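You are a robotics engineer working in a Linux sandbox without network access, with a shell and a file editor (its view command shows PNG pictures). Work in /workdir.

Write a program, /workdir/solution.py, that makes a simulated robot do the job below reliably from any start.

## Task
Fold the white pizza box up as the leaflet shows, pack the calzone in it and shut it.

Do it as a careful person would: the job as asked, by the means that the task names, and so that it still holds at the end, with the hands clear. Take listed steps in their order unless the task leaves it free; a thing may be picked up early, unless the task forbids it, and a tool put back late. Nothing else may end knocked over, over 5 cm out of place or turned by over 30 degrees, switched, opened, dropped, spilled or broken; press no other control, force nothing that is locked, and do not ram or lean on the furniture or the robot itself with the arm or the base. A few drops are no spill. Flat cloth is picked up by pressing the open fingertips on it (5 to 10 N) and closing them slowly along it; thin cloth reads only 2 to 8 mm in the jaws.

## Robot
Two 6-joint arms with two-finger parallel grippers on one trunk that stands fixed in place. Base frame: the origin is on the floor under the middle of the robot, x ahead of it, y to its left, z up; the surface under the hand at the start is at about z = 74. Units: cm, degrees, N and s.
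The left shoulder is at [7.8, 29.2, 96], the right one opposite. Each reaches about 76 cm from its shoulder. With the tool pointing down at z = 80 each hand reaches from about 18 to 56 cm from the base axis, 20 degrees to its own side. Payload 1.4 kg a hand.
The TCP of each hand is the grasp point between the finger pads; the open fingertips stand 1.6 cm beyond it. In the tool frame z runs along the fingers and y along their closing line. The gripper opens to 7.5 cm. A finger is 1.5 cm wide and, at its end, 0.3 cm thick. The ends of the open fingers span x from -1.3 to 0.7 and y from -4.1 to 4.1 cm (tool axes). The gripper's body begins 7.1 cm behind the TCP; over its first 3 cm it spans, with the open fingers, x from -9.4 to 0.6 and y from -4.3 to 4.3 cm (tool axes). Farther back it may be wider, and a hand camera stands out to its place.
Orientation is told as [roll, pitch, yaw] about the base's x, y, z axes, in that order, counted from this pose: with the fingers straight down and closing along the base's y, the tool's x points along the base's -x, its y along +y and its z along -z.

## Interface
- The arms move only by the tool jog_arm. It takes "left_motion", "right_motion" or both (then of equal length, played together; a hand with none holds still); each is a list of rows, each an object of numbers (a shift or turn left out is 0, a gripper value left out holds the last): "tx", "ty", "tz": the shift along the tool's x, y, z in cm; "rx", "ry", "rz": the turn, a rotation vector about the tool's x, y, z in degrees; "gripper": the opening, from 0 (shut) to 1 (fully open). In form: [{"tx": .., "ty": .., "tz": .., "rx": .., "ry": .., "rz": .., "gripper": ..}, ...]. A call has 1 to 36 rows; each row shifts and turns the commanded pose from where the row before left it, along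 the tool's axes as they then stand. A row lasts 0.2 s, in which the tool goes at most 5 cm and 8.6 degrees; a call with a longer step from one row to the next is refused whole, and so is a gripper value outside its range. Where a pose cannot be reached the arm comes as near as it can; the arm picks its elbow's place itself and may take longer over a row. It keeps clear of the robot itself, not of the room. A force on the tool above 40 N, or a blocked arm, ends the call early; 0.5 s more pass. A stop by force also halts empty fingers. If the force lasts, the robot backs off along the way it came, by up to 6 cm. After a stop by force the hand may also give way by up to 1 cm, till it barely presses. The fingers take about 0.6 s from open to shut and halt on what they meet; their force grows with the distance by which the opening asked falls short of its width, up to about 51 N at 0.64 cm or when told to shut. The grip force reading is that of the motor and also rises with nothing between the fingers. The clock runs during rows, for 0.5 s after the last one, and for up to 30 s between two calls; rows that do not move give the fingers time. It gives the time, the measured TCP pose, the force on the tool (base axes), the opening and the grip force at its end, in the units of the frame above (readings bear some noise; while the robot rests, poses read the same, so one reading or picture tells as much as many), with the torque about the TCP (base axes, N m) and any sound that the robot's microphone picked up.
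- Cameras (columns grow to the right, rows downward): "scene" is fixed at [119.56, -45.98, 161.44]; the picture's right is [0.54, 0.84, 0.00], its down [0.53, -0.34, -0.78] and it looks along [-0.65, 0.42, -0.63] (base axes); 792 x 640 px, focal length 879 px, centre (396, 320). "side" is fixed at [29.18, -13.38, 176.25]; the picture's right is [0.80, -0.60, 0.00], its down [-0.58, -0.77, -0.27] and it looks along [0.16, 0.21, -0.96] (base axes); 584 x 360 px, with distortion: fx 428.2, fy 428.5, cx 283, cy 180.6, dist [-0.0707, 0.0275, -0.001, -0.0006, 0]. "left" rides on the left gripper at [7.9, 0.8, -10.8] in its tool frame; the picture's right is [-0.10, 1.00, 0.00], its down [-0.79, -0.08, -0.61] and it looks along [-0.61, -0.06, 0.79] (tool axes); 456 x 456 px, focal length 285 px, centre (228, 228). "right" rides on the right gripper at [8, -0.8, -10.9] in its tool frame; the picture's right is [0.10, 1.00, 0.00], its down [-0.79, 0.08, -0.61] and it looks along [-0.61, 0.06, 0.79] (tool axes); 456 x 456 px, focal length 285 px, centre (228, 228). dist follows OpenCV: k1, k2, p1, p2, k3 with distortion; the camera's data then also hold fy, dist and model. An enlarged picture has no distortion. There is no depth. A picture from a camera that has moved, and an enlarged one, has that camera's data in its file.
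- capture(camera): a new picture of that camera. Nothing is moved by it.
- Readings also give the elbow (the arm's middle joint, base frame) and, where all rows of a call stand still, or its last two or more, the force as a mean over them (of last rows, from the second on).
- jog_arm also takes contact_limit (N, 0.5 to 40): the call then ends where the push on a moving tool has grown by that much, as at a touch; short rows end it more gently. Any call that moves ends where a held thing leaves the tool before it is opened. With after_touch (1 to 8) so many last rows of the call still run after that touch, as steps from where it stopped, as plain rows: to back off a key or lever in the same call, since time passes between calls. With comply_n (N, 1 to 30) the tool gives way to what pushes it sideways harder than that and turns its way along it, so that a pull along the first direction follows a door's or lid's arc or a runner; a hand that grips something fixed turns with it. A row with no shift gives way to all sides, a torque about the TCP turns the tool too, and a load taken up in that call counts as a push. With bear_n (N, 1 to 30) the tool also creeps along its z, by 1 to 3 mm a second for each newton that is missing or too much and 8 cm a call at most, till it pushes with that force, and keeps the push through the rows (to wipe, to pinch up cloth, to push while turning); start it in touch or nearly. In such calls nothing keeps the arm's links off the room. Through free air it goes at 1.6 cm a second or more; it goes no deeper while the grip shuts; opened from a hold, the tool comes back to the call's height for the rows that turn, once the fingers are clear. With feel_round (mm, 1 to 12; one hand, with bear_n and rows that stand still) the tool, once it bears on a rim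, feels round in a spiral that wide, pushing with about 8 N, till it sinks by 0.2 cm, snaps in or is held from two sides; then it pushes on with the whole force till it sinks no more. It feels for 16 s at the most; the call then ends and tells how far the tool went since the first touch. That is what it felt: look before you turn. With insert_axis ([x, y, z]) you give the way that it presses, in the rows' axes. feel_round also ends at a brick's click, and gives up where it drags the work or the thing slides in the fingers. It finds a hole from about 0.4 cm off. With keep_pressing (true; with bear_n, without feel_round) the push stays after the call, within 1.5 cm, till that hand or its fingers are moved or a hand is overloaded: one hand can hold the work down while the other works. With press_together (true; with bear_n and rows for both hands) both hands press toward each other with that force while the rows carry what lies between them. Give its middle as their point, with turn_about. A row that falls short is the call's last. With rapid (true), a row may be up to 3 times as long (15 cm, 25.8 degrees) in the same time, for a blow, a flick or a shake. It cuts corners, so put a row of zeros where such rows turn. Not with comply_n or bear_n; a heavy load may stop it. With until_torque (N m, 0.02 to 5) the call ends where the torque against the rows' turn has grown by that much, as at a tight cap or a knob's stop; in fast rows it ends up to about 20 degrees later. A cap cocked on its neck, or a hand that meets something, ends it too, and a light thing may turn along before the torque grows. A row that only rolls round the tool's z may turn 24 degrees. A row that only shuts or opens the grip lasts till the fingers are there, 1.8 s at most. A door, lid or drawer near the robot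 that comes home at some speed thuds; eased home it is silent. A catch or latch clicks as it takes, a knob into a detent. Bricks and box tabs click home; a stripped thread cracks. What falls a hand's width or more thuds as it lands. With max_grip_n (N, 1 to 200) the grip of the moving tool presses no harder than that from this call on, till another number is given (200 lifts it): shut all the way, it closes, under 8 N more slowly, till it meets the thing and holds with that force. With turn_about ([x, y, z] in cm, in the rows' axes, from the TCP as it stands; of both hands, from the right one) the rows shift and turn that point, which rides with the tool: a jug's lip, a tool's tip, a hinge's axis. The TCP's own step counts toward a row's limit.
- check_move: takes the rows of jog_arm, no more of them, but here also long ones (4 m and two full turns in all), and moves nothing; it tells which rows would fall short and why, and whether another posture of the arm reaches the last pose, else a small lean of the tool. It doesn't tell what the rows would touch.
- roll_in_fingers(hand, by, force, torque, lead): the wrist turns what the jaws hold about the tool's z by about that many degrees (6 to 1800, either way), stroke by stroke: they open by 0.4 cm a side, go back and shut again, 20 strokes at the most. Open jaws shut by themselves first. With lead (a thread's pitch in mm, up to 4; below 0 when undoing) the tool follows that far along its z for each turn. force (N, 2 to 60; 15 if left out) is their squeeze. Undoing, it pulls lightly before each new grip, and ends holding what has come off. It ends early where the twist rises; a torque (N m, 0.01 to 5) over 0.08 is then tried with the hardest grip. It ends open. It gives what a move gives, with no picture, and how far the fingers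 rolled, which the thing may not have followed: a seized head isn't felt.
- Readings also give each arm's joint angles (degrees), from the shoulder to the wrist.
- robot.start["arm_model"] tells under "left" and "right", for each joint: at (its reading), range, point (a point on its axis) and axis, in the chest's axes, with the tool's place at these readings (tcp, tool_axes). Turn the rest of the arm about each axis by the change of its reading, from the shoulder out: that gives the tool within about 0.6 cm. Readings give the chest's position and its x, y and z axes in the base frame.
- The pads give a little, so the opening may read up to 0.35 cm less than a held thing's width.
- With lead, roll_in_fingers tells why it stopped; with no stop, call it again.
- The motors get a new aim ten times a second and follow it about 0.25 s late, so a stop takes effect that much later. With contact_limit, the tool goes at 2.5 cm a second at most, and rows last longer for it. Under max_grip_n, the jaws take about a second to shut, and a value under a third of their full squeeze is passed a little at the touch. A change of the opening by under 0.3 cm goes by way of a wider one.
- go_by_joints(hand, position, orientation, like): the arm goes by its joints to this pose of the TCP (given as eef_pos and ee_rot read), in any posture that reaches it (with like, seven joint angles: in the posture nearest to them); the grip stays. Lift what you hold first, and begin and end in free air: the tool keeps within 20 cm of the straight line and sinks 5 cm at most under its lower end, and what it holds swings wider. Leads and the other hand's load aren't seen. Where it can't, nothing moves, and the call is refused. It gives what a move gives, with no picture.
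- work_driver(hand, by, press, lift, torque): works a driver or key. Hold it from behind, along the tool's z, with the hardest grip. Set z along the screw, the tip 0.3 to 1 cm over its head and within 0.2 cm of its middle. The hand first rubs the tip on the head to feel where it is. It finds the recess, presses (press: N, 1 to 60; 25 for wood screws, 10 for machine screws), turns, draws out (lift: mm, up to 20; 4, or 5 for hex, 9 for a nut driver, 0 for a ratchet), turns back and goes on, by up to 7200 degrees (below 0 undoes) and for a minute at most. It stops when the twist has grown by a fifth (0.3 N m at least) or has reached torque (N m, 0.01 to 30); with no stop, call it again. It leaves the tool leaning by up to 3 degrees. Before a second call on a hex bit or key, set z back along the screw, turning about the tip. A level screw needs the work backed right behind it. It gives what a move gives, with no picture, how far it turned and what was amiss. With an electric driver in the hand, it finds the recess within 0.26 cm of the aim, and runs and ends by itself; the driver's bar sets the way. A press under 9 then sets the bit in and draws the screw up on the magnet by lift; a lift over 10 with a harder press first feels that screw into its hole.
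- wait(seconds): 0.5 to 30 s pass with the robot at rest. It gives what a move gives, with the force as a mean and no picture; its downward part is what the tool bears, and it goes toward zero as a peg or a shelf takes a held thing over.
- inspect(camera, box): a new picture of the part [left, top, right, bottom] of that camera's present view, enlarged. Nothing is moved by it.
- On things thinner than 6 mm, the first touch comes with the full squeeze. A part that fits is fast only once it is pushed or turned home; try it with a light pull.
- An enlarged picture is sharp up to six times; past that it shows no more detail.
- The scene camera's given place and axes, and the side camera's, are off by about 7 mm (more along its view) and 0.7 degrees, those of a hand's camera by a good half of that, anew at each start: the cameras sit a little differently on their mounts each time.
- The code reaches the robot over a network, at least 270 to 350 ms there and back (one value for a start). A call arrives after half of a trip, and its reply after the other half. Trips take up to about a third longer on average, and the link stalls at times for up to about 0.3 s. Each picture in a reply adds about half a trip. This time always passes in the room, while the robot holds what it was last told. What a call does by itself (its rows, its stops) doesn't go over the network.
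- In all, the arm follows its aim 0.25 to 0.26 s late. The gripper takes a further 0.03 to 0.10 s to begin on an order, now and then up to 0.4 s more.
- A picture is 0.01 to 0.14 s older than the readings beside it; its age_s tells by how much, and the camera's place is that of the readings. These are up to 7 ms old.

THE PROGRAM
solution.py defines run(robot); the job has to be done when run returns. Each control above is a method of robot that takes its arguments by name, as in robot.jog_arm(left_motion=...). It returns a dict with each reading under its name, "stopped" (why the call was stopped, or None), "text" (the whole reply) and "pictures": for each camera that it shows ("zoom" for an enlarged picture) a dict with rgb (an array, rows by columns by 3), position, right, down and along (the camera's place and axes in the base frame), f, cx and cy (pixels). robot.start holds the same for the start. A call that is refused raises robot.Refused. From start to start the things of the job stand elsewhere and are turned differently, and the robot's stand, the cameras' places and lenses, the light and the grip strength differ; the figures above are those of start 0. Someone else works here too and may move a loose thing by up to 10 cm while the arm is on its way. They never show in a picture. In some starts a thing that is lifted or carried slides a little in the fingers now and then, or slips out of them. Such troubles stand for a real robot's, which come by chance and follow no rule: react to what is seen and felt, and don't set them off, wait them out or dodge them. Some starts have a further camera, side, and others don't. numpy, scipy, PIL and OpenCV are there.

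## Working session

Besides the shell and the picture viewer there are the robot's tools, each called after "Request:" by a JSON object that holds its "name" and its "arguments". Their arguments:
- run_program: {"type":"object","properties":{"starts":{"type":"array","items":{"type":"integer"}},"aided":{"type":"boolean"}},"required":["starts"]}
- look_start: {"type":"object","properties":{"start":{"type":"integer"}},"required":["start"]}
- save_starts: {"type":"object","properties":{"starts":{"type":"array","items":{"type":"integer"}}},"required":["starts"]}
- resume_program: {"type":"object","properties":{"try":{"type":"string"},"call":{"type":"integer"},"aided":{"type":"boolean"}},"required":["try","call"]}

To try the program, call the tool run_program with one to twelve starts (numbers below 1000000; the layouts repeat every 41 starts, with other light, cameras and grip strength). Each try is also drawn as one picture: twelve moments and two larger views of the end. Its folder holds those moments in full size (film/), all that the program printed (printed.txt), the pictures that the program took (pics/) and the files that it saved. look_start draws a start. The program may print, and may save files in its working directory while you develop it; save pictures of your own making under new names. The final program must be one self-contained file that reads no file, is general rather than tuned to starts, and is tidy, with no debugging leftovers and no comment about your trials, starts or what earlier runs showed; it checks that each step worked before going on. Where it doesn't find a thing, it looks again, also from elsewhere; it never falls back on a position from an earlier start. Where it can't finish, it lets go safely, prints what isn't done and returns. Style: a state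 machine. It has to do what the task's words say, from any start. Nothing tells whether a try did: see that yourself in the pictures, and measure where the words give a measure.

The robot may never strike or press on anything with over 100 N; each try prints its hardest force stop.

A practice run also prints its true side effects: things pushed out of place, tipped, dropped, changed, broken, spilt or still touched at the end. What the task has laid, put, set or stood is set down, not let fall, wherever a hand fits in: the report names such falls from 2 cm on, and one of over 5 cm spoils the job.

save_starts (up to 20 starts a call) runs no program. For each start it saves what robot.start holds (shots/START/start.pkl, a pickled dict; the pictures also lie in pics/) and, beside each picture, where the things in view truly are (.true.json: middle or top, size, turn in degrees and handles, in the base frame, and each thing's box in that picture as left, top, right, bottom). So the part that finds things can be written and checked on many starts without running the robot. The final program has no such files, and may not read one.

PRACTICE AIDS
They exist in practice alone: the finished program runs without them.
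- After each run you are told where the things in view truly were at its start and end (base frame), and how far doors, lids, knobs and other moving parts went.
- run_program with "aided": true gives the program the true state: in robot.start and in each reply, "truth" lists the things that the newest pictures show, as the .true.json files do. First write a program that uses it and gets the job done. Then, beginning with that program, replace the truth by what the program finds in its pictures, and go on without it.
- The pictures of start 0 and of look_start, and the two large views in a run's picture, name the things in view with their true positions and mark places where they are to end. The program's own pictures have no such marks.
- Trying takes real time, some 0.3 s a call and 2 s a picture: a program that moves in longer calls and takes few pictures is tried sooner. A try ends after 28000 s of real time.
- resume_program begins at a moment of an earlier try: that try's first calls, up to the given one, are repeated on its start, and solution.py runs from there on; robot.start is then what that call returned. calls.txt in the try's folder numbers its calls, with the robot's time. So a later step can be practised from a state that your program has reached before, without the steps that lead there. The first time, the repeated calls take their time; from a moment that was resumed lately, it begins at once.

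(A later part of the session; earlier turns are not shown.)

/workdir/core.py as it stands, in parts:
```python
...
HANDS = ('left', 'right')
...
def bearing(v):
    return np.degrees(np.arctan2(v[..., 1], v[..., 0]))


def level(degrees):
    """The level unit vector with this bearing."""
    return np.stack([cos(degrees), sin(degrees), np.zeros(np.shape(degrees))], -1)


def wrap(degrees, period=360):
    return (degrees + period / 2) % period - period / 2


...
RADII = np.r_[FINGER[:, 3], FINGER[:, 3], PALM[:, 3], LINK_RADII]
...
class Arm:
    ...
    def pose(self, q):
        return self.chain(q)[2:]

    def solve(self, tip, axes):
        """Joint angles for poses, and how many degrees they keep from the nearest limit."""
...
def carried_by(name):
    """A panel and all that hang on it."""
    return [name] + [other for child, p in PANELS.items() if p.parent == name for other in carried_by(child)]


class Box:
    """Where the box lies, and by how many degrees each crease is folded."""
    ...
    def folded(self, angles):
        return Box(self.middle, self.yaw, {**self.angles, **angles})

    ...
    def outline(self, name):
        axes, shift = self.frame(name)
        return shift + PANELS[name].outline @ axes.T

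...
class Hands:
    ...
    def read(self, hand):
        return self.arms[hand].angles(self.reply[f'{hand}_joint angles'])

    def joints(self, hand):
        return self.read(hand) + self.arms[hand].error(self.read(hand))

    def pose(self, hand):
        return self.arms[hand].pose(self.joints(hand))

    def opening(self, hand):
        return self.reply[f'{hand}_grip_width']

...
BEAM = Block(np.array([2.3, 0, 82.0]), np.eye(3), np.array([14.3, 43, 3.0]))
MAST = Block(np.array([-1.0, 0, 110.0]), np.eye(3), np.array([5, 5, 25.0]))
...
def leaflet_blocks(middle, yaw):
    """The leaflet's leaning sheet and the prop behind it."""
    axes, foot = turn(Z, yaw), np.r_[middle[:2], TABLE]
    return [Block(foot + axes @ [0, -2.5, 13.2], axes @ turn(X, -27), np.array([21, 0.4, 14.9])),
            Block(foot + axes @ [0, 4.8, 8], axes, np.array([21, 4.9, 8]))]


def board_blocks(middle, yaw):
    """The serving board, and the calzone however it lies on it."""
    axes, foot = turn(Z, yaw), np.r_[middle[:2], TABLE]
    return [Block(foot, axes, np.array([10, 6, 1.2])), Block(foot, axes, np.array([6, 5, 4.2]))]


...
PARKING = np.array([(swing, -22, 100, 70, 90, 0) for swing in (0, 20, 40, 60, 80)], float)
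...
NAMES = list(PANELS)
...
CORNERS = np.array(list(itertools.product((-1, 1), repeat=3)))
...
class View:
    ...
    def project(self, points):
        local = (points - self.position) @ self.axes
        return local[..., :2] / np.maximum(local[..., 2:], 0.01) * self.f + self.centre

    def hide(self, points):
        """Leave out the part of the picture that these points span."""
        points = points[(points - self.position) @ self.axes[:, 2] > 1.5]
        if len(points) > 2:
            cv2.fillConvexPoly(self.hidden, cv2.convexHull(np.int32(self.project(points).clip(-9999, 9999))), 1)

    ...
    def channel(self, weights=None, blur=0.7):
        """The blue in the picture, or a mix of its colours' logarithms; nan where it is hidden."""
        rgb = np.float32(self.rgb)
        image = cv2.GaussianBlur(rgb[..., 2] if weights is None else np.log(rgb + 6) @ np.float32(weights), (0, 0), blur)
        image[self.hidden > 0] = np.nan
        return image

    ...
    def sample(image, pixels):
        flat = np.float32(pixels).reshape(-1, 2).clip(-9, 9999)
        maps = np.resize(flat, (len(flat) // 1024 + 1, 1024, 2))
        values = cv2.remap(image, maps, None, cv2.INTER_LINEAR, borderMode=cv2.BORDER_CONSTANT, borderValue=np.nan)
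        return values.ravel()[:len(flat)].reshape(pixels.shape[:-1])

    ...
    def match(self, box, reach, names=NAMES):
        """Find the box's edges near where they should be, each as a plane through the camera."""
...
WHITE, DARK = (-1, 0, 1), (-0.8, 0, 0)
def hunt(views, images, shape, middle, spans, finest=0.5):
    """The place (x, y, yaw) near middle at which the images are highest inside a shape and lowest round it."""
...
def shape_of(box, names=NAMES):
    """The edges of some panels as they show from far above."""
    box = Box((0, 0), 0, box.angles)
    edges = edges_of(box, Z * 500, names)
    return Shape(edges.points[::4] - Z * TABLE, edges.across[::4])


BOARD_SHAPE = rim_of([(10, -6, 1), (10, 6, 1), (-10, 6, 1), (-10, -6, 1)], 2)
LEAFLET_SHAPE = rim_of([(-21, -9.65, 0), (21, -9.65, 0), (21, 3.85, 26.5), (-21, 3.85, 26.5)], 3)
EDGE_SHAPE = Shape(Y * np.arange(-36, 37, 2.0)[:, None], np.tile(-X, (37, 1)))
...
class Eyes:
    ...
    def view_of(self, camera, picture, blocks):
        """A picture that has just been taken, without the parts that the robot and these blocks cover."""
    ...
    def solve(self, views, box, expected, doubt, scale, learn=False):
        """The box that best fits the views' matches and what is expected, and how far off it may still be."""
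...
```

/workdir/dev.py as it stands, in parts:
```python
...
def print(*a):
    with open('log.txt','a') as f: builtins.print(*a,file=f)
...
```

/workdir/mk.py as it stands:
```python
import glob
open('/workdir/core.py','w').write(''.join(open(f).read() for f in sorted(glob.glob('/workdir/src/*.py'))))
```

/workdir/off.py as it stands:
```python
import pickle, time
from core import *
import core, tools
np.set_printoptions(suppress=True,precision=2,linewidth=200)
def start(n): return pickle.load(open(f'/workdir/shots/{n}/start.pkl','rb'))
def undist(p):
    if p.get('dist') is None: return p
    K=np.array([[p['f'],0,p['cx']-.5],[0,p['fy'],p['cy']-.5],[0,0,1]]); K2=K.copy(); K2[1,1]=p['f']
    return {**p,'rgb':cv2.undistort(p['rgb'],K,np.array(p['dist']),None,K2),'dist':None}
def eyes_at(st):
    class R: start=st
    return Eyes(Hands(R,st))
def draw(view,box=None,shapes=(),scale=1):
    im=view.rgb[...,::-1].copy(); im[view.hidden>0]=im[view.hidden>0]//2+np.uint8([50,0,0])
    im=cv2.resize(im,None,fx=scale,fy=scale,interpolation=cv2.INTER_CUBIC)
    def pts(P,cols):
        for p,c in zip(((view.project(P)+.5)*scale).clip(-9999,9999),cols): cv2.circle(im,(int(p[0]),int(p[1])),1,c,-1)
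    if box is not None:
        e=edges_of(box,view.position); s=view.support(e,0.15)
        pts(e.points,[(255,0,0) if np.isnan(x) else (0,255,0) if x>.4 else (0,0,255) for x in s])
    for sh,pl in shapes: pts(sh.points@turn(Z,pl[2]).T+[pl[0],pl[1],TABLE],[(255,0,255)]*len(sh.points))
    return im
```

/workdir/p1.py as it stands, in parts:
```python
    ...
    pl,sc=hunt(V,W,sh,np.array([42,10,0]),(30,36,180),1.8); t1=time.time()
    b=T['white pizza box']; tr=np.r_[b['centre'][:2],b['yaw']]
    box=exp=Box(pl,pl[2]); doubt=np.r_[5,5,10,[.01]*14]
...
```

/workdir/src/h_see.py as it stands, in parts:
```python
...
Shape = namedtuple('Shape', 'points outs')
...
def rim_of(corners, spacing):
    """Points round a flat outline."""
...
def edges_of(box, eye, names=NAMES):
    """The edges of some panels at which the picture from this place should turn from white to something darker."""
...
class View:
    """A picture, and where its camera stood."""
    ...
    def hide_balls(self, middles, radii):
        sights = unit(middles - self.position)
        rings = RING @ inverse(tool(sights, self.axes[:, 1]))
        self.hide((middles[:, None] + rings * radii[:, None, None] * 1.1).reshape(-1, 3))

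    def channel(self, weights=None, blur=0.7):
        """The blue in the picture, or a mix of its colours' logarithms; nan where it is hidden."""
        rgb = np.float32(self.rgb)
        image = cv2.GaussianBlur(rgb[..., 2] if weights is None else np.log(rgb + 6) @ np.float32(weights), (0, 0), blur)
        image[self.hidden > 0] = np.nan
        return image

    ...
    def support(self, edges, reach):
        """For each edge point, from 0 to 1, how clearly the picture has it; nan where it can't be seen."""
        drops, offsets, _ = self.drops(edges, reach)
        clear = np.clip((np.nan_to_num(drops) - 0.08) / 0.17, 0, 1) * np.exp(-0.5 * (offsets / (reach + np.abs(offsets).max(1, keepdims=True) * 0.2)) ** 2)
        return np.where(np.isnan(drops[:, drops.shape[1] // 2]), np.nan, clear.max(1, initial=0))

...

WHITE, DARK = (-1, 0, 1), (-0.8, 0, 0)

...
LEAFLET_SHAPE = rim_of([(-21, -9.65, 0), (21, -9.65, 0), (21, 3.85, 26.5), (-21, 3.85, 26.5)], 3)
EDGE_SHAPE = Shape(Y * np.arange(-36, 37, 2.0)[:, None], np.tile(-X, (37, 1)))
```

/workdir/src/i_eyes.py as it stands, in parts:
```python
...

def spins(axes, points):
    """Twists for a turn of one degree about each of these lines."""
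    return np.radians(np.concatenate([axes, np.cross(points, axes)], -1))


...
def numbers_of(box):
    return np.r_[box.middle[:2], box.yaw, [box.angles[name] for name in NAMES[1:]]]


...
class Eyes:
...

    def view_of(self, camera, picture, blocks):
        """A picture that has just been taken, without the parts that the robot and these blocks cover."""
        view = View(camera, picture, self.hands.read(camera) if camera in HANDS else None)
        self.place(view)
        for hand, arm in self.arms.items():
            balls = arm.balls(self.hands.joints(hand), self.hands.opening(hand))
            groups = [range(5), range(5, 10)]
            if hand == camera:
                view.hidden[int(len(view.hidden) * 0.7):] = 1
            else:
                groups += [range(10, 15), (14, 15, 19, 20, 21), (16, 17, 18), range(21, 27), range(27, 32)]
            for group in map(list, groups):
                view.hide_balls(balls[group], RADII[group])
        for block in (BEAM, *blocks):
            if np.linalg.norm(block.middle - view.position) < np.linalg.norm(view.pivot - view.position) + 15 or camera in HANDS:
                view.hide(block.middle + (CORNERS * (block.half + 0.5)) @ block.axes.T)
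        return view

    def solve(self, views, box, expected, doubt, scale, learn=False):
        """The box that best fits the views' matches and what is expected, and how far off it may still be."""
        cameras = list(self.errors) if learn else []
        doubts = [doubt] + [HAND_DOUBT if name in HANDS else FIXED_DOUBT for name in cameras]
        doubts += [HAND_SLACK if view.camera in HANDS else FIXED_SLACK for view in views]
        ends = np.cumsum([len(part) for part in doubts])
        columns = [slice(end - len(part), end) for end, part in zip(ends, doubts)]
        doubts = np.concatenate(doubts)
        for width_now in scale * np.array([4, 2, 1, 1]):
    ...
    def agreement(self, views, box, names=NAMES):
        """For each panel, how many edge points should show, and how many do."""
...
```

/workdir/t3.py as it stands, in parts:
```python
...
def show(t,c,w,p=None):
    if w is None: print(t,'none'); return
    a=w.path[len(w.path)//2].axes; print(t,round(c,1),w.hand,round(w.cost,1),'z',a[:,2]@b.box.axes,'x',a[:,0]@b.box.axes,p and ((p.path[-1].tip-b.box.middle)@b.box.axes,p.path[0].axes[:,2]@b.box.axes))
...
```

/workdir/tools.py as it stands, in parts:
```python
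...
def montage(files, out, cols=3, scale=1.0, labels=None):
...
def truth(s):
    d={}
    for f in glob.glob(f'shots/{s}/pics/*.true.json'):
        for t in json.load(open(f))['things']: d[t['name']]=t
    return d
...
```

```bash
cd /workdir; cat > p2.py <<'EOF'
from off import *
import sys
ims=[]
for n in map(int,sys.argv[1:] or range(30)):
    st=start(n); E=eyes_at(st); t0=time.time(); T=tools.truth(n)
    V=[E.view_of(c,undist(p),()) for c,p in st['pictures'].items()]
    W=[v.channel(WHITE,1.5) for v in V]; flat=Box((0,0),0); sh=shape_of(flat)
    pl,sc=hunt(V,W,sh,np.array([42,10,0]),(30,36,180),1.8)
    box=exp=Box(pl,pl[2]); doubt=np.r_[5,5,10,[.01]*14]
    for v,w in zip(V,W):
        p,s=hunt([v],[w],sh,pl,(4,4,8)); v.match(Box(p,p[2]),1.2)
    for reach in (1.2,.8,.5,.3,.2):
        box,sd=E.solve(V,box,exp,doubt,reach/2,True)
        for v in V: v.match(box,reach)
    t1=time.time()
    for v in V:
        for name in NAMES: v.hide(box.outline(name))
    W=[v.channel(WHITE,1.5) for v in V]
    lf,ls=hunt(V,W,LEAFLET_SHAPE,np.array([55,20,-90]),(36,60,90))
    bd,bs=hunt(V,[v.channel(DARK,1.5) for v in V],BOARD_SHAPE,np.array([52,0,0]),(30,45,90))
    for v in V:
        for b in leaflet_blocks(lf,lf[2])+board_blocks(bd,bd[2])[:1]: v.hide(b.middle+(CORNERS*b.half)@b.axes.T)
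    ims_=[]
    for v in V:
        ring=sh.points+sh.outs*2; P=v.project(ring@box.axes.T+box.middle)
        a,b=v.channel(WHITE,1.5),v.channel((0,1,0),1.5)
        ims_.append(-np.abs(a-np.nanmedian(np.r_[v.sample(a,P),a[a<-.7][::5000]]))*1.5)
    best=(-9,)
    for yaw in range(-30,76,15):
        ed,es=hunt(V,ims_,EDGE_SHAPE,np.r_[box.middle[:2]-level(yaw)[:2]*20,yaw],(14,0,8))
        if es>best[0]: best=(es,ed)
    es,ed=best; nrm=level(ed[2])
    l=T.get('pizza box leaflet'); c=T['serving board'] if 'serving board' in T else None
    print(n,'leaf',lf,round(ls,2),l and wrap(lf-np.r_[l['centre'][:2],l['yaw']]),'board',round(bs,2),c and wrap(bd-np.r_[c['centre'][:2],c['yaw']+90],180),'edge',round(ed[2],1),round(nrm[:2]@ed[:2],1),round(es,2),'box',round(nrm@box.middle-nrm[:2]@ed[:2],1),f'{time.time()-t1:.1f}')
    ims+=[cv2.resize(draw(v,None,[(LEAFLET_SHAPE,lf),(BOARD_SHAPE,bd),(EDGE_SHAPE,ed)]),None,fx=456/len(v.rgb),fy=456/len(v.rgb)) for v in V]
if sys.argv[1:]: tools.montage(ims,'v/m.png',4,0.65)
EOF
python3 p2.py 2>&1 | grep -v Warn
```

```text
0 leaf [ 56.8   37.1  -54.39] 0.34 None board 0.47 [ 0.95 -0.35 -0.62] edge 46.0 14.5 0.25 box 20.7 0.3
1 leaf [ 64.45  44.75 -45.91] 0.41 None board 0.57 None edge 47.1 20.2 0.23 box 26.1 0.3
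2 leaf [ 59.5   33.05 -52.7 ] 0.32 None board 0.42 None edge 43.9 14.0 0.23 box 16.0 0.3
3 leaf [ 45.55  38.45 -61.17] 0.34 [ 1.05 -0.15 -0.18] board 0.57 None edge 43.9 11.4 0.31 box 19.5 0.3
4 leaf [ 88.3   29.   -96.78] 0.45 None board 0.39 None edge -1.0 34.2 0.36 box 14.5 0.3
5 leaf [ 57.7   23.6  -42.52] 0.52 [-0.2   1.2  -0.52] board 0.49 None edge 45.0 9.6 0.51 box 16.4 0.3
6 leaf [ 60.85  38.   -52.7 ] 0.38 [ 0.45 -0.3  -0.7 ] board 0.46 None edge 46.0 14.7 0.19 box 24.4 0.3
7 leaf [ 50.95  43.4  -32.35] 0.44 None board 0.53 None edge 43.9 16.1 0.4 box 20.5 0.3
8 leaf [ 40.15  47.   -27.26] 0.33 [ 0.25  0.8  -0.26] board 0.51 None edge 46.0 9.0 0.34 box 18.8 0.3
9 leaf [  85.15   21.35 -103.56] 0.48 None board 0.52 None edge 0.0 33.5 0.26 box 17.8 0.3
10 leaf [ 47.8   41.6  -44.22] 0.44 [-0.4   0.1   0.78] board 0.42 None edge 45.0 14.5 0.2 box 18.0 0.3
11 leaf [ 83.8  26.3 -90. ] 0.47 None board 0.36 None edge 0.0 30.1 0.63 box 18.9 0.3
12 leaf [ 55.    37.55 -47.61] 0.4 None board 0.47 None edge 45.0 14.8 0.19 box 14.9 0.3
13 leaf [ 55.    45.2  -35.74] 0.41 [ 0.2  -0.4   0.26] board 0.44 None edge 41.8 13.8 0.25 box 15.2 0.2
14 leaf [ 61.3   36.65 -57.78] 0.36 None board 0.56 None edge 0.0 4.5 0.55 box 34.6 0.2
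15 leaf [ 79.75  20.9  -90.  ] 0.44 None board 0.31 [-0.6   1.35 -4.12] edge -0.0 33.6 0.25 box 12.6 0.2
16 leaf [ 68.5   15.05 -98.48] 0.37 None board 0.52 None edge -0.0 19.9 0.28 box 14.8 0.2
17 leaf [ 48.7   40.7  -37.44] 0.38 [0.5  0.3  0.56] board 0.49 None edge 45.0 11.1 0.3 box 19.0 0.2
18 leaf [ 86.5   11.9  -86.61] 0.46 None board 0.4 [ 1.2  -1.35  2.25] edge 0.0 29.9 0.58 box 18.9 0.2
19 leaf [ 62.2   29.45 -56.09] 0.49 [ 0.2   0.75 -0.09] board 0.49 None edge 0.0 17.3 0.29 box 21.4 0.2
20 leaf [ 46.45  55.1  -27.26] 0.43 [-0.45 -0.3   0.74] board 0.63 None edge 45.0 19.2 0.32 box 20.0 0.2
21 leaf [ 72.55  27.2  -61.17] 0.38 None board 0.52 None edge 25.7 8.2 0.18 box 35.5 0.2
22 leaf [ 52.3   40.7  -44.22] 0.4 None board 0.52 None edge -0.0 4.4 0.49 box 34.2 0.2
23 leaf [ 62.65  30.8  -44.22] 0.44 None board 0.56 None edge 46.0 9.5 0.32 box 18.8 0.2
24 leaf [ 65.35  34.4  -39.13] 0.4 None board 0.59 None edge -0.0 5.4 0.5 box 32.4 0.2
25 leaf [ 59.95  48.35 -49.3 ] 0.4 None board 0.47 None edge 45.0 20.4 0.3 box 18.0 0.2
26 leaf [ 53.65  35.75 -49.3 ] 0.27 [-0.15 -0.35  0.7 ] board 0.49 None edge 41.8 11.4 0.17 box 21.3 0.2
27 leaf [ 58.6   35.3  -40.83] 0.43 None board 0.38 None edge 43.9 15.8 0.3 box 20.6 0.2
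28 leaf [ 50.95  48.8  -32.35] 0.48 [1.25 0.4  0.65] board 0.62 None edge 43.9 21.1 0.3 box 15.3 0.2
29 leaf [ 64.9   26.75 -57.78] 0.46 None board 0.57 None edge 46.0 9.9 0.4 box 19.1 0.2
```

```bash
cd /workdir; python3 p2.py 14 19 21 26 2>&1 | grep -v Warn >/dev/null
```

```text
(no output)
```

View /workdir/v/m.png

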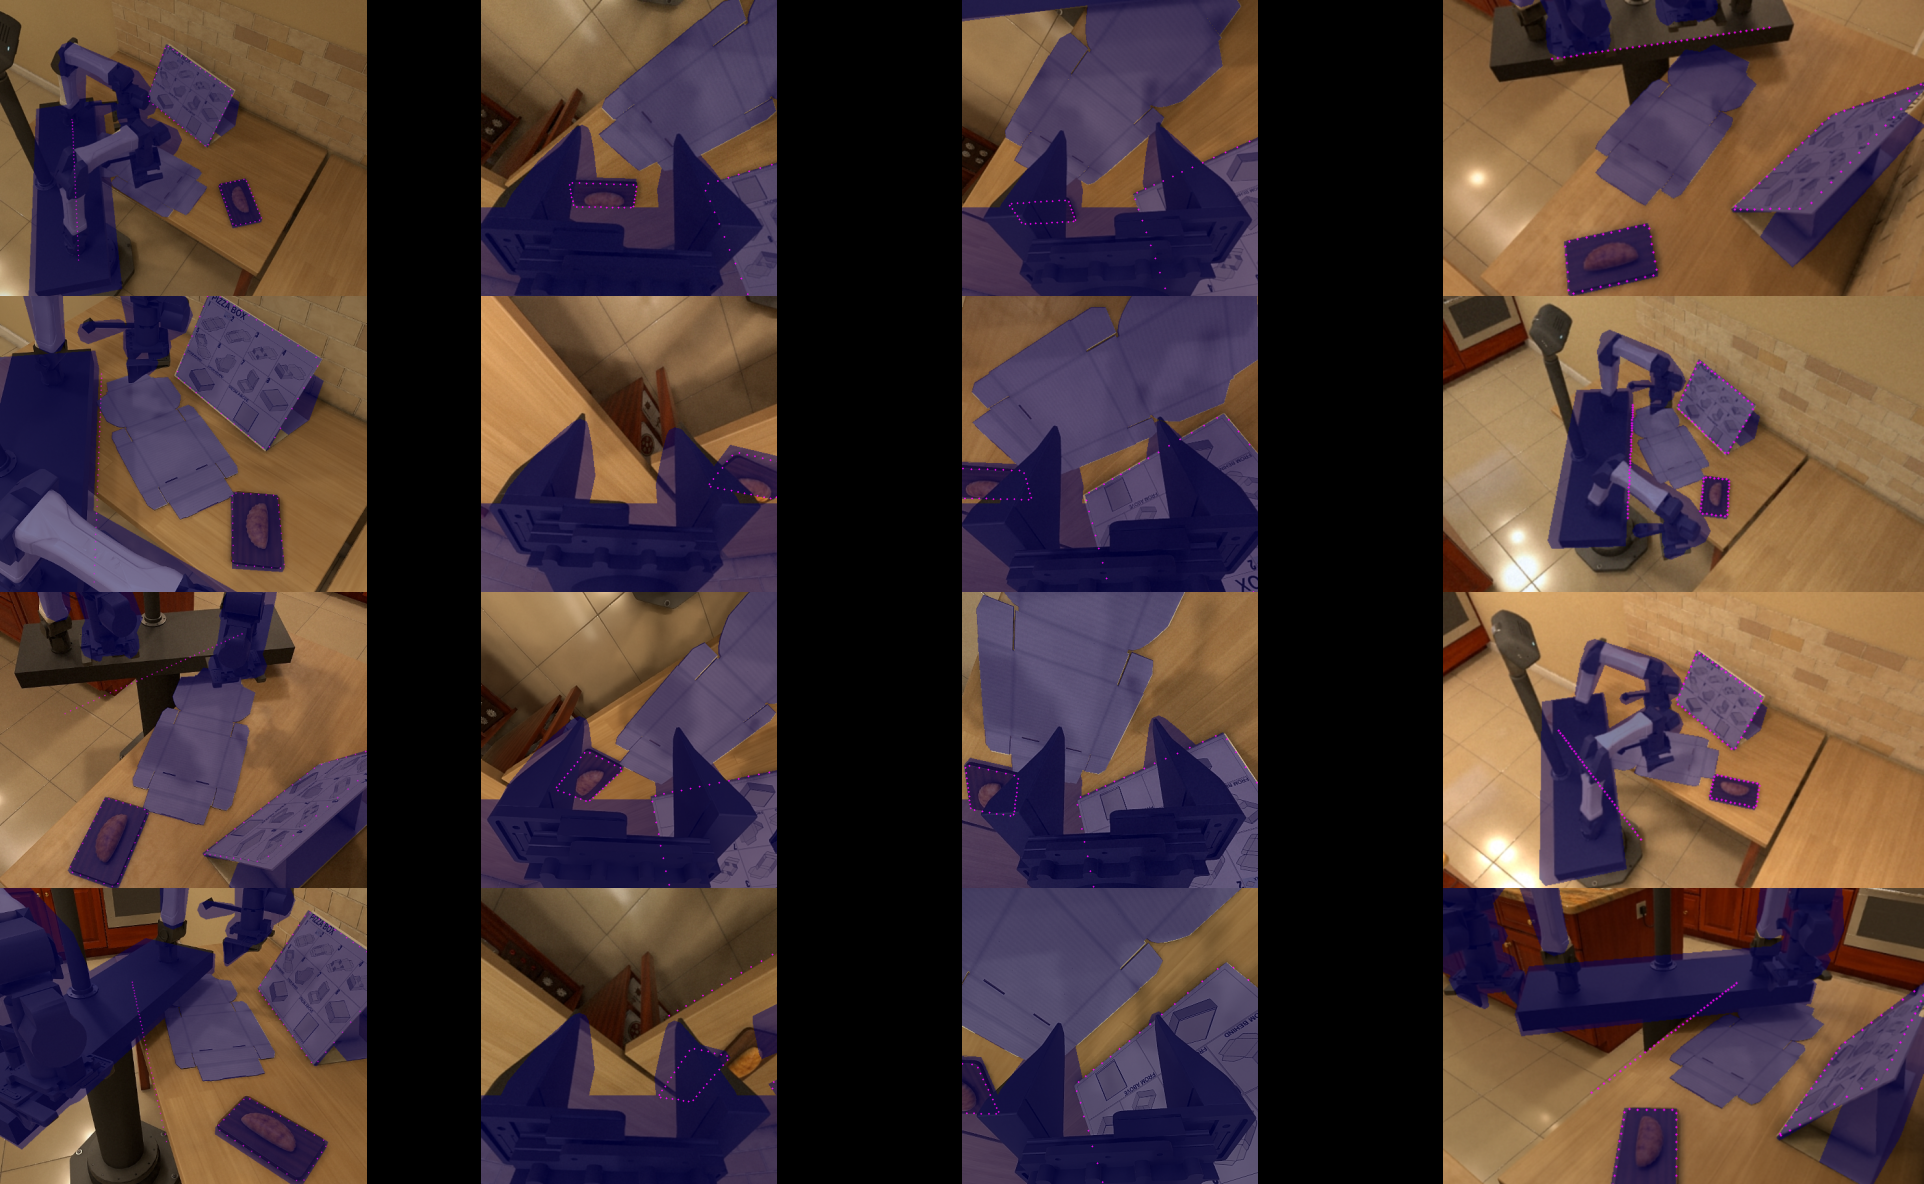

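```bash
cd /workdir; cat > o.py <<'EOF'
from off import *
st=start(0); E=eyes_at(st)
for h,pts in (('left',[(152,201),(38,328),(160,340),(297,190),(428,330),(305,325),(110,262),(335,240)]),):
    off,M=E.mounts[h]; print(off,E.arms[h].limits)
    for u,v in pts:
        r=M@[(u-228)/285,(v-228)/285,1]
        print((u,v),'x=.6',off+r*(0.6-off[0])/r[0],'z=-8.7',off+r*(-8.7-off[2])/r[2])
for q in PARKING[:1].tolist()+[[0,-22,100,85,90,0],[0,-10,90,85,90,0]]: print(q,E.arms['left'].pose(np.array(q,float))[0])
for n in range(0,30,3):
    s=start(n); print(n,s['left_eef_pos'],s['right_eef_pos'],{k:(p['f'],p['rgb'].shape[:2]) for k,p in s['pictures'].items()})
EOF
python3 o.py
```

```text
[  7.8    0.81 -12.42] [[-173.  148.]
 [ -88.  118.]
 [   2.  175.]
 [ -88.   88.]
 [   2.  178.]
 [-118.  118.]]
(152, 201) x=.6 [ 0.6  -3.68 -0.37] z=-8.7 [ 5.57 -0.58 -8.7 ]
(38, 328) x=.6 [ 0.6  -5.76 -7.35] z=-8.7 [ 2.51 -4.02 -8.7 ]
(160, 340) x=.6 [ 0.6  -1.81 -7.98] z=-8.7 [ 1.76 -1.39 -8.7 ]
(297, 190) x=.6 [ 0.6   3.45 -0.47] z=-8.7 [ 5.56  1.63 -8.7 ]
(428, 330) x=.6 [ 0.6   5.41 -8.11] z=-8.7 [ 1.58  4.79 -8.7 ]
(305, 325) x=.6 [ 0.6   2.28 -7.76] z=-8.7 [ 2.05  1.98 -8.7 ]
(110, 262) x=.6 [ 0.6  -4.41 -4.6 ] z=-8.7 [ 4.37 -1.68 -8.7 ]
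(335, 240) x=.6 [ 0.6   4.13 -4.28] z=-8.7 [ 4.51  2.32 -8.7 ]
[0.0, -22.0, 100.0, 70.0, 90.0, 0.0] [ 30.67  30.   107.38]
[0, -22, 100, 85, 90, 0] [ 24.11  30.   105.65]
[0, -10, 90, 85, 90, 0] [ 28.88  30.   106.27]
0 [27.51, 19.08, 101.58] [31.44, -10.5, 95.12] {'scene': (879.2, (640, 792)), 'right': (285.3, (456, 456)), 'left': (285.3, (456, 456)), 'side': (428.2, (360, 584))}
3 [37.54, 19.18, 95.11] [28.49, -43.03, 99.69] {'scene': (770.8, (640, 792)), 'right': (285.3, (456, 456)), 'left': (285.3, (456, 456)), 'side': (461.0, (360, 584))}
6 [32.33, 22.72, 100.6] [35.57, -48.92, 95.11] {'scene': (779.1, (640, 792)), 'right': (285.3, (456, 456)), 'left': (285.3, (456, 456)), 'side': (461.0, (360, 584))}
9 [28.08, 18.22, 100.27] [36.14, -47.23, 95.1] {'scene': (589.4, (640, 792)), 'right': (285.3, (456, 456)), 'left': (285.3, (456, 456)), 'side': (457.7, (360, 584))}
12 [30.29, 14.01, 97.31] [31.45, -10.95, 95.16] {'scene': (832.4, (640, 792)), 'right': (285.3, (456, 456)), 'left': (285.3, (456, 456)), 'side': (461.0, (360, 584))}
15 [28.18, 17.93, 100.96] [28.04, -43.68, 99.33] {'scene': (754.6, (640, 792)), 'right': (285.3, (456, 456)), 'left': (285.3, (456, 456)), 'side': (461.0, (360, 584))}
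18 [31.07, 24.45, 95.12] [28.62, -42.88, 94.97] {'scene': (671.9, (640, 792)), 'right': (285.3, (456, 456)), 'left': (285.3, (456, 456)), 'side': (461.0, (360, 584))}
21 [35.78, 16.46, 95.11] [30.71, -12.9, 101.09] {'scene': (784.2, (640, 792)), 'right': (285.3, (456, 456)), 'left': (285.3, (456, 456)), 'side': (461.0, (360, 584))}
24 [31.03, 12.4, 97.53] [26.67, -45.4, 99.7] {'scene': (879.2, (640, 792)), 'right': (285.3, (456, 456)), 'left': (285.3, (456, 456)), 'side': (461.0, (360, 584))}
27 [25.7, 29.73, 99.44] [30.57, -38.21, 94.99] {'scene': (879.2, (640, 792)), 'right': (285.3, (456, 456)), 'left': (285.3, (456, 456)), 'side': (424.9, (360, 584))}
```

```bash
cd /workdir; python3 - <<'EOF'
import re
p='src/i_eyes.py'; s=open(p).read()
old=s[s.index("    def view_of("):s.index("    def solve(")]
new='''    def view_of(self, camera, picture, blocks):
        """A picture that has just been taken, without the parts that the robot and these blocks cover."""
        view = View(camera, picture, self.hands.read(camera) if camera in HANDS else None)
        self.place(view)
        for hand, arm in self.arms.items():
            q, gap = self.hands.joints(hand), self.hands.opening(hand)
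            if hand == camera:
                tip, axes = arm.pose(q)
                view.hidden[int(len(view.hidden) * PALM_ROW):] = 1
                for side in (1, -1):
                    view.hide(tip + ((FINGER_CORNERS + Y * gap / 2) * [1, side, 1]) @ axes.T)
            else:
                balls = arm.balls(q, gap)
                for part in ARM_PARTS:
                    view.hide_balls(balls[part], RADII[part])
        view.hide_blocks([BEAM, MAST, *blocks])
        return view

'''
s=s.replace(old,new)
s=s.replace('''

def spins(''','''# What of a hand covers its own camera's picture, and which of an arm's balls make up one solid part.
PALM_ROW = 0.7
FINGER_CORNERS = np.array([(0.9, -0.25, 0.3), (0.9, 0.6, 0.3), (0.9, 2.5, -7.0), (0.9, 2.5, -9), (-0.9, -0.25, 0.3),
                           (-7, -0.25, -7.5)])
ARM_PARTS = [np.r_[:5], np.r_[5:10], np.r_[10:15], np.r_[14:16, 19:22], np.r_[16:19], np.r_[21:27], np.r_[27:32]]
# A fit of the box: the panels that the pictures leave in doubt, and the share of its edges that they show.
Fit = namedtuple('Fit', 'box unsure share')


def spins(''',1)
s+='''
    def refine(self, views, box, expected, doubt, reaches, names=NAMES, learn=False):
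        for reach in reaches:
            for view in views:
                view.match(box, reach, names)
            box, left = self.solve(views, box, expected, doubt, reach / 2, learn)
        return box, left

    @staticmethod
    def scan(views, box, name, names, expected, spread):
        """The box with one crease at the angle at which the pictures best show these panels."""
        angles, scores = np.arange(-4, 137, 3.5), []
        for angle in angles:
            trial, score = box.folded({name: angle}), -np.log1p(((angle - expected) / spread) ** 2) * 2
            for view in views:
                edges = edges_of(trial, view.position, names)
                score += np.nansum(edges.weights * (view.support(edges, 0.2) - 0.4))
            scores.append(score)
        return box.folded({name: angles[np.argmax(scores)]})

    def locate(self, views, expected, loose=(), start=None, shift=0.6):
        """Fit the box, which may have shifted a little, and whose loose creases may be far from what is expected."""
        firm = [name for name in NAMES if not any(name in carried_by(other) for other in loose)]
        doubt = np.r_[shift, shift, 3 * shift, [0.7] * (len(NAMES) - 1)]
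        for view in views:
            view.slack = np.zeros(6)
            self.place(view)
        box, _ = self.refine(views, start or expected, start or expected, doubt, (2 * shift, shift, 0.3), firm)
        placed, todo, scanned = Box(box.middle, box.yaw, expected.angles), list(loose), set()
        doubt[3:] = [1.0 if abs(expected.angles[name]) < 3 else 2.5 for name in NAMES[1:]]
        for _ in range(2):
            for name in todo:
                names = [other for other in carried_by(name) if not any(
                    other in carried_by(later) for later in todo if later in carried_by(name)[1:])]
                box = self.scan(views, box, name, names, expected.angles[name], 20)
                doubt[NAMES.index(name) + 2] = 25
            scanned.update(todo)
            box, left = self.refine(views, box, placed, doubt, (0.4, 0.25))
            due, shown = self.agreement(views, box)
            share = shown.sum() / (due.sum() + 5)
            todo = [name for name, d, s in zip(NAMES, due, shown) if d > 12 and s < 0.3 * d
                    and name not in (*scanned, 'base', 'wall top')]
            if not todo or share < 0.4:
                break
        unsure = [name for k, name in enumerate(NAMES) if name in scanned
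                  and (left[k + 2] > 2 or shown[k] < max(6, 0.45 * due[k]))]
        if share < 0.5 or shown.sum() < 20 or left[:2].max() > 0.25:
            unsure = ['base']
        return Fit(box, unsure, share)

    def search(self, views, expected, loose):
        """Fit the box, which may be a good way from where it is expected."""
        fits = []
        for view in views:
            edges = edges_of(expected, view.position)
            shape = Shape((edges.points - expected.middle)[::3] @ expected.axes, edges.across[::3] @ expected.axes)
            place, score = hunt([view], [view.channel(WHITE, 1.5)], shape, numbers_of(expected)[:3], (14, 14, 35), 1)
            if score > 0.03:
                fits.append(self.locate(views, expected, loose, Box(place, place[2], expected.angles)))
        best = max(fits, key=lambda fit: fit.share, default=Fit(expected, ['base'], 0))
        return self.locate(views, expected, loose, best.box)

    def align(self, views, new, box):
        """Learn the errors of the cameras and the arms from pictures of the flat blank, some of which are new."""
        doubt = np.r_[5, 5, 10, [0.4] * (len(NAMES) - 1)]
        for view in new:
            place, _ = hunt([view], [view.channel(WHITE, 1.5)], shape_of(box), numbers_of(box)[:3], (4, 4, 8))
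            view.match(Box(place, place[2]), 1.0)
        flat = Box(box.middle, box.yaw)
        for reach in (1.2, 0.7, 0.4, 0.2):
            box, _ = self.solve(views, box, flat, doubt, reach / 2, True)
            for view in views if reach < 0.3 else new:
                view.match(box, reach)
        return self.solve(views, box, flat, doubt, 0.1, True)[0]


def find_blank(views):
    place, score = hunt(views, [view.channel(WHITE, 1.5) for view in views], shape_of(Box((0, 0), 0)),
                        np.array([42, 10, 0]), (30, 36, 180), 1.8)
    return Box(place, place[2]) if score > 0.15 else None


def find_leaflet(views):
    place, score = hunt(views, [view.channel(WHITE, 1.5) for view in views], LEAFLET_SHAPE, np.array([55, 20, -90]), (36, 60, 90))
    return place if score > 0.15 else None


def find_board(views):
    place, score = hunt(views, [view.channel(DARK, 1.5) for view in views], BOARD_SHAPE, np.array([52, 0, 0]), (30, 45, 90))
    return place if score > 0.2 else None


def find_edge(views, box, facing):
    """The table's near edge, which runs roughly across this bearing: the way in from it, and its distance from the base."""
    ring = shape_of(box)
    ring = box.middle + (ring.points + ring.outs * 2.5) @ box.axes.T
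    whites = [view.channel(WHITE, 1.5) for view in views]
    samples = [view.sample(white, view.project(ring)) for view, white in zip(views, whites)]
    kept = [(view, -1.5 * np.abs(white - np.nanpercentile(wood, 35)))
            for view, white, wood in zip(views, whites, samples) if np.isfinite(wood).sum() > 10]
    place, score = hunt(*zip(*kept), EDGE_SHAPE, np.r_[(box.middle - level(facing) * 20)[:2], facing], (10, 10, 24))
    return (level(place[2]), level(place[2])[:2] @ place[:2]) if score > 0.1 else None
'''
open(p,'w').write(s)
p='src/h_see.py'; s=open(p).read()
s=s.replace('''    def channel(''','''    def hide_blocks(self, blocks):
        for block in blocks:
            corners = block.middle + (CORNERS * (block.half + 0.5)) @ block.axes.T
            self.hide(np.linspace(corners[:, None], corners, 12).reshape(-1, 3))

    def channel(''')
s=s.replace("EDGE_SHAPE = Shape(Y * np.arange(-36, 37, 2.0)[:, None], np.tile(-X, (37, 1)))","EDGE_SHAPE = Shape(Y * np.arange(-45, 46, 2.5)[:, None], np.tile(-X, (37, 1)))\nCALZONE_SHAPE = rim_of(level(np.arange(0, 360, 20)) * [6.2, 2.75, 0] + Z * 2.4, 0.9)")
s=s.replace("WHITE, DARK = (-1, 0, 1), (-0.8, 0, 0)","WHITE, DARK, ORANGE = (-1, 0, 1), (-0.8, 0, 0), (0.8, 0, -0.6)")
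open(p,'w').write(s)
EOF
cat > p2.py <<'EOF'
from off import *
import sys
res={}
for n in range(30):
  out=''
  for drop in ('','side'):
    st=start(n); E=eyes_at(st); t0=time.time(); T=tools.truth(n)
    V=[E.view_of(c,undist(p),()) for c,p in st['pictures'].items() if c!=drop]
    box=find_blank(V)
    if box is None: out+=' NO BLANK'; continue
    box=E.align(V,V,box); b=T['white pizza box']; err=wrap(numbers_of(box)[:3]-np.r_[b['centre'][:2],b['yaw']])
    for v in V:
        for name in NAMES: v.hide(box.outline(name))
    lf,bd=find_leaflet(V),find_board(V)
    if lf is None or bd is None: out+=f' NO {lf} {bd}'; continue
    cz,cs=hunt(V,[v.channel(ORANGE,1.0) for v in V],CALZONE_SHAPE,np.r_[bd[:2],0],(12,12,90),.3); c=T['calzone']
    for v in V: v.hide_blocks(leaflet_blocks(lf,lf[2])+board_blocks(bd,bd[2]))
    ed=find_edge(V,box,lf[2]+90)
    out+=f" | {err.round(1)} lf {lf.round(0)} bd {bd.round(0)} cz {wrap(cz-np.r_[c['centre'][:2],c['yaw']],180).round(1)} {cs:.2f} ed "+('None' if ed is None else f'{bearing(ed[0]):.0f} {ed[1]:.1f}')
    if not drop: res[n]=(lf,bd,ed,np.r_[b['centre'][:2],b['yaw']],np.r_[c['centre'][:2],c['yaw']])
  print(n,re.sub(r' +',' ',out) if (re:=__import__('re')) else 0)
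pickle.dump(res,open('layouts.pkl','wb'))
EOF
python3 mk.py; python3 p2.py 2>&1 | grep -v Warn
```

```text
0  | [ 0.1 -0.4 0.2] lf [ 57. 37. -54.] bd [ 60. -10. -81.] cz [ 0. -0.8 -1.6] 0.67 ed 46 14.6 | [ 0. -0.8 0.5] lf [ 31. 47. -146.] bd [ 60. -10. 98.] cz [ 0.3 -1.5 -10. ] 0.51 ed None
1  | [ 0.1 0.5 -0.2] lf [ 64. 45. -46.] bd [70. -7. -9.] cz [-0.2 0.9 0.6] 0.80 ed 46 19.3 | [0.3 0.4 0. ] lf [ 65. 45. -46.] bd [70. -7. -9.] cz [0.7 0.7 4.4] 0.66 ed 45 19.9
2  | [-1.2 0.1 0.3] lf [ 60. 33. -53.] bd [ 70. -14. -45.] cz [-1.2 -0.2 2. ] 0.78 ed 48 11.9 | [-1.7 0.2 0.6] lf [ 59. 33. -53.] bd [ 70. -14. -47.] cz [-1.6 -0. 2. ] 0.77 ed 44 0.5
3  | [ 0.4 -0.5 -0.1] lf [ 45. 38. -61.] bd [ 54. -14. -9.] cz [ 0.2 -0.1 0.7] 0.56 ed 44 11.1 | [ 0.4 -0.4 -0.1] lf [ 45. 38. -61.] bd [ 54. -14. -8.] cz [ 0.4 -0.1 1.6] 0.73 ed 43 11.5
4  | [-0.3 -0.2 -0.2] lf [ 88. 29. -97.] bd [ 49. -12. 38.] cz [ 1.1 0.9 33.6] 0.41 ed -1 34.0 | [-0.4 -0.5 -0.1] lf [ 88. 29. -97.] bd [ 50. -14. 54.] cz [ 0.9 0.2 31.7] 0.46 ed -1 34.0
5  | [-0.4 1. -0.4] lf [ 58. 24. -43.] bd [ 66. -18. 19.] cz [ 0. 0.3 -7.8] 0.54 ed 45 9.7 | [-0.5 0.9 -0.3] lf [ 58. 23. -43.] bd [ 21. -23. -49.] cz [-43.2 3.4 -74.3] 0.38 ed 45 9.6
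6  | [-0.2 0.3 -0.1] lf [ 61. 38. -53.] bd [ 61. -14. 26.] cz [ 0.2 -0.3 -2.4] 0.69 ed 45 15.0 | [-0.5 0.3 -0.1] lf [ 61. 38. -53.] bd [ 61. -13. 26.] cz [-0.5 -0.5 -1.5] 0.64 ed 45 14.8
7  | [-0. 0.6 -0.9] lf [ 51. 43. -32.] bd [ 60. -17. -8.] cz [ 0.2 -0.2 -5.2] 0.56 ed 44 16.0 | [ 0. 0.4 -1.1] lf [ 51. 43. -32.] bd [ 60. -17. -8.] cz [ 0. -0.4 -5.2] 0.63 ed 44 16.3
8  | [-0.3 0.1 -0.3] lf [ 40. 47. -27.] bd [ 61. -11. 62.] cz [-0.8 -0.2 0.6] 0.69 ed 46 9.2 | [-0.3 0. -0.4] lf [ 41. 47. -31.] bd [ 61. -11. 60.] cz [-0.8 -0.5 -1.2] 0.70 ed 46 8.4
9  | [ 0. -0.3 0.7] lf [ 85. 21. -104.] bd [ 61. -15. -9.] cz [0.2 0. 1.4] 0.39 ed 0 33.7 | [-0.2 -0.3 0.8] lf [ 85. 21. -104.] bd [ 60. -15. -8.] cz [-0.1 -0.2 4.2] 0.48 ed -1 34.5
10  | [-0.8 -0.2 0. ] lf [ 48. 42. -44.] bd [46. -1. 54.] cz [-1. -0. -7.] 0.73 ed 45 14.5 | [-0.4 -0.7 -0.4] lf [ 48. 41. -44.] bd [46. -2. 52.] cz [-0.1 -0.5 0.5] 0.53 ed 45 14.1
11  | [ 0.2 -0.7 0.6] lf [ 84. 26. -90.] bd [ 60. -20. 68.] cz [ 0.6 -1.2 9.6] 0.39 ed 0 29.8 | [ 0.1 -1. 0.5] lf [ 83. 26. -90.] bd [ 59. -20. 69.] cz [ 0.6 -1.4 3. ] 0.39 ed 0 29.7
12  | [-0.1 0. -0.5] lf [ 55. 38. -48.] bd [ 21. -45. -60.] cz [-48.8 -40. 39.6] 0.18 ed 37 -0.4 | [-0.1 0. -0.5] lf [ 55. 37. -48.] bd [ 60. -5. -92.] cz [-0.4 -0.6 -0.8] 0.69 ed 41 18.7
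13  | [-0.2 -0.2 0.7] lf [ 55. 46. -36.] bd [ 62. -8. -73.] cz [ 0.4 -0.5 0.8] 0.70 ed 46 13.9 | [ 0.7 -0.2 0.3] lf [ 56. 45. -37.] bd [ 63. -9. -75.] cz [ 1.3 -1.4 4.6] 0.63 ed 45 14.7
14  | [-0.1 0.4 0.1] lf [ 61. 37. -58.] bd [ 71. -17. 92.] cz [ 0.4 0.3 -2. ] 0.66 ed 45 13.9 | [ 0. 0.2 -0.1] lf [ 62. 37. -58.] bd [ 70. -18. 94.] cz [ 0.4 -1. 8.3] 0.53 ed 45 13.8
15  | [-0.1 0. 0. ] lf [ 80. 21. -90.] bd [ 52. -18. 45.] cz [-0.2 0.5 0.6] 0.38 ed 0 33.8 | [-0.1 -0. -0.1] lf [ 80. 20. -88.] bd [ 56. -32. 4.] cz [-0.2 0.5 -0.4] 0.41 ed -0 34.3
16  | [-0.4 0.1 -0.5] lf [ 68. 15. -98.] bd [ 54. -20. -47.] cz [-0.1 -0.3 4.9] 0.68 ed 0 19.9 | [-0.3 0. -0.7] lf [ 68. 15. -98.] bd [ 54. -20. -45.] cz [-0.3 -0.5 5.8] 0.60 ed 0 20.0
17  | [ 0.1 0.4 -0.2] lf [ 49. 41. -37.] bd [ 55. -8. -41.] cz [ 0.1 -0.2 1.6] 0.82 ed 45 11.3 | [ 0.2 0.5 -0.2] lf [ 49. 41. -37.] bd [ 55. -8. -41.] cz [ 0.1 -0.2 -1.2] 0.73 ed 45 10.7
18  | [-0.1 0.7 -0.1] lf [ 86. 12. -87.] bd [ 49. -24. -49.] cz [ -0.8 -0.5 -43.7] 0.23 ed -0 29.6 | [-0.1 0.8 -0. ] lf [ 86. 12. -87.] bd [ 49. -24. -49.] cz [1.7 0.2 6.9] 0.25 ed -0 29.6
19  | [-0.5 0.3 0.6] lf [ 62. 29. -56.] bd [ 57. -18. -103.] cz [-0.1 -0.2 4.6] 0.56 ed 0 17.6 | [-0.4 0.2 0.6] lf [ 62. 29. -56.] bd [ 57. -18. -99.] cz [-0.1 -0.2 4.6] 0.57 ed 48 7.7
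20  | [-0.7 -0.3 -0. ] lf [ 46. 55. -27.] bd [ 61. 8. -15.] cz [-0.7 0.1 0.1] 0.65 ed 45 19.2 | [-0.7 -0.2 -0.2] lf [ 46. 55. -27.] bd [ 61. 7. -15.] cz [-0.7 0.1 -1.8] 0.74 ed 45 19.5
21  | [0.5 0.5 0.1] lf [ 73. 27. -61.] bd [ 68. -18. -26.] cz [0.4 0.7 0.8] 0.67 ed 46 19.8 | [ 0.5 0.4 -0.1] lf [ 73. 27. -61.] bd [ 68. -18. -28.] cz [0.4 0.7 2.6] 0.73 ed 44 21.5
22  | [-0. 0.3 -0. ] lf [ 52. 41. -44.] bd [ 63. -18. 38.] cz [-0.5 0.5 -0.4] 0.79 ed 47 13.6 | [-0. 0.3 0.1] lf [ 52. 41. -44.] bd [ 62. -18. 41.] cz [-0.5 0.7 1.5] 0.72 ed 46 13.9
23  | [ 0.3 0. -0.5] lf [ 63. 31. -44.] bd [ 58. -12. -19.] cz [0.2 0. 2.1] 0.80 ed 46 9.5 | [ 0.3 0. -0.7] lf [ 63. 31. -44.] bd [ 59. -13. -19.] cz [-0.1 0. -1.6] 0.78 ed 46 9.5
24  | [-0.9 -0.4 0.4] lf [ 65. 34. -39.] bd [ 68. -22. -45.] cz [-0.4 -0.1 -1.8] 0.83 ed 45 14.4 | [-1.3 -0.5 0.4] lf [ 64. 34. -39.] bd [ 67. -22. -45.] cz [-0.8 -0.1 -1.8] 0.74 ed 45 14.1
25  | [ 0.7 -0.1 0.1] lf [ 60. 48. -49.] bd [63. -5. -8.] cz [0.6 0.1 2.2] 0.65 ed 42 22.0 | [ 0.6 -0.2 0.1] lf [ 60. 48. -49.] bd [64. -5. -6.] cz [ 0.6 -0.2 2.2] 0.77 ed 45 20.2
26  | [-0.4 -0.3 -0. ] lf [ 54. 36. -49.] bd [ 57. -14. -11.] cz [-0.2 -0.8 -3. ] 0.76 ed 47 8.4 | [ 0.2 -0.4 -0. ] lf [ 54. 36. -49.] bd [ 58. -14. -9.] cz [ 0.5 -0.8 -8.6] 0.68 ed 44 10.2
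27  | [ 0. 0.3 -0.3] lf [ 59. 35. -41.] bd [ 54. -10. 26.] cz [ 0.6 -0.2 -0.7] 0.53 ed 41 16.1 | [ 0.2 0.4 179.1] lf [ 85. -25. -134.] bd [ 56. -11. 26.] cz [ 1.5 -0.9 3.1] 0.55 ed None
28  | [0.7 0. 0. ] lf [ 51. 48. -32.] bd [ 69. 8. -38.] cz [ 0.5 -0.3 -4.1] 0.68 ed 44 21.0 | [ 0.8 -0.1 -0. ] lf [ 51. 48. -32.] bd [ 69. 8. -38.] cz [ 0.7 -0.6 -4.1] 0.76 ed 46 20.0
29  | [0.6 0.1 0.5] lf [ 65. 27. -58.] bd [ 63. -11. 43.] cz [ 0.2 0.1 -1.8] 0.77 ed 46 10.0 | [0.5 0.1 0.6] lf [ 65. 27. -58.] bd [ 63. -11. 43.] cz [0.6 0.5 8.6] 0.66 ed 46 9.9
```

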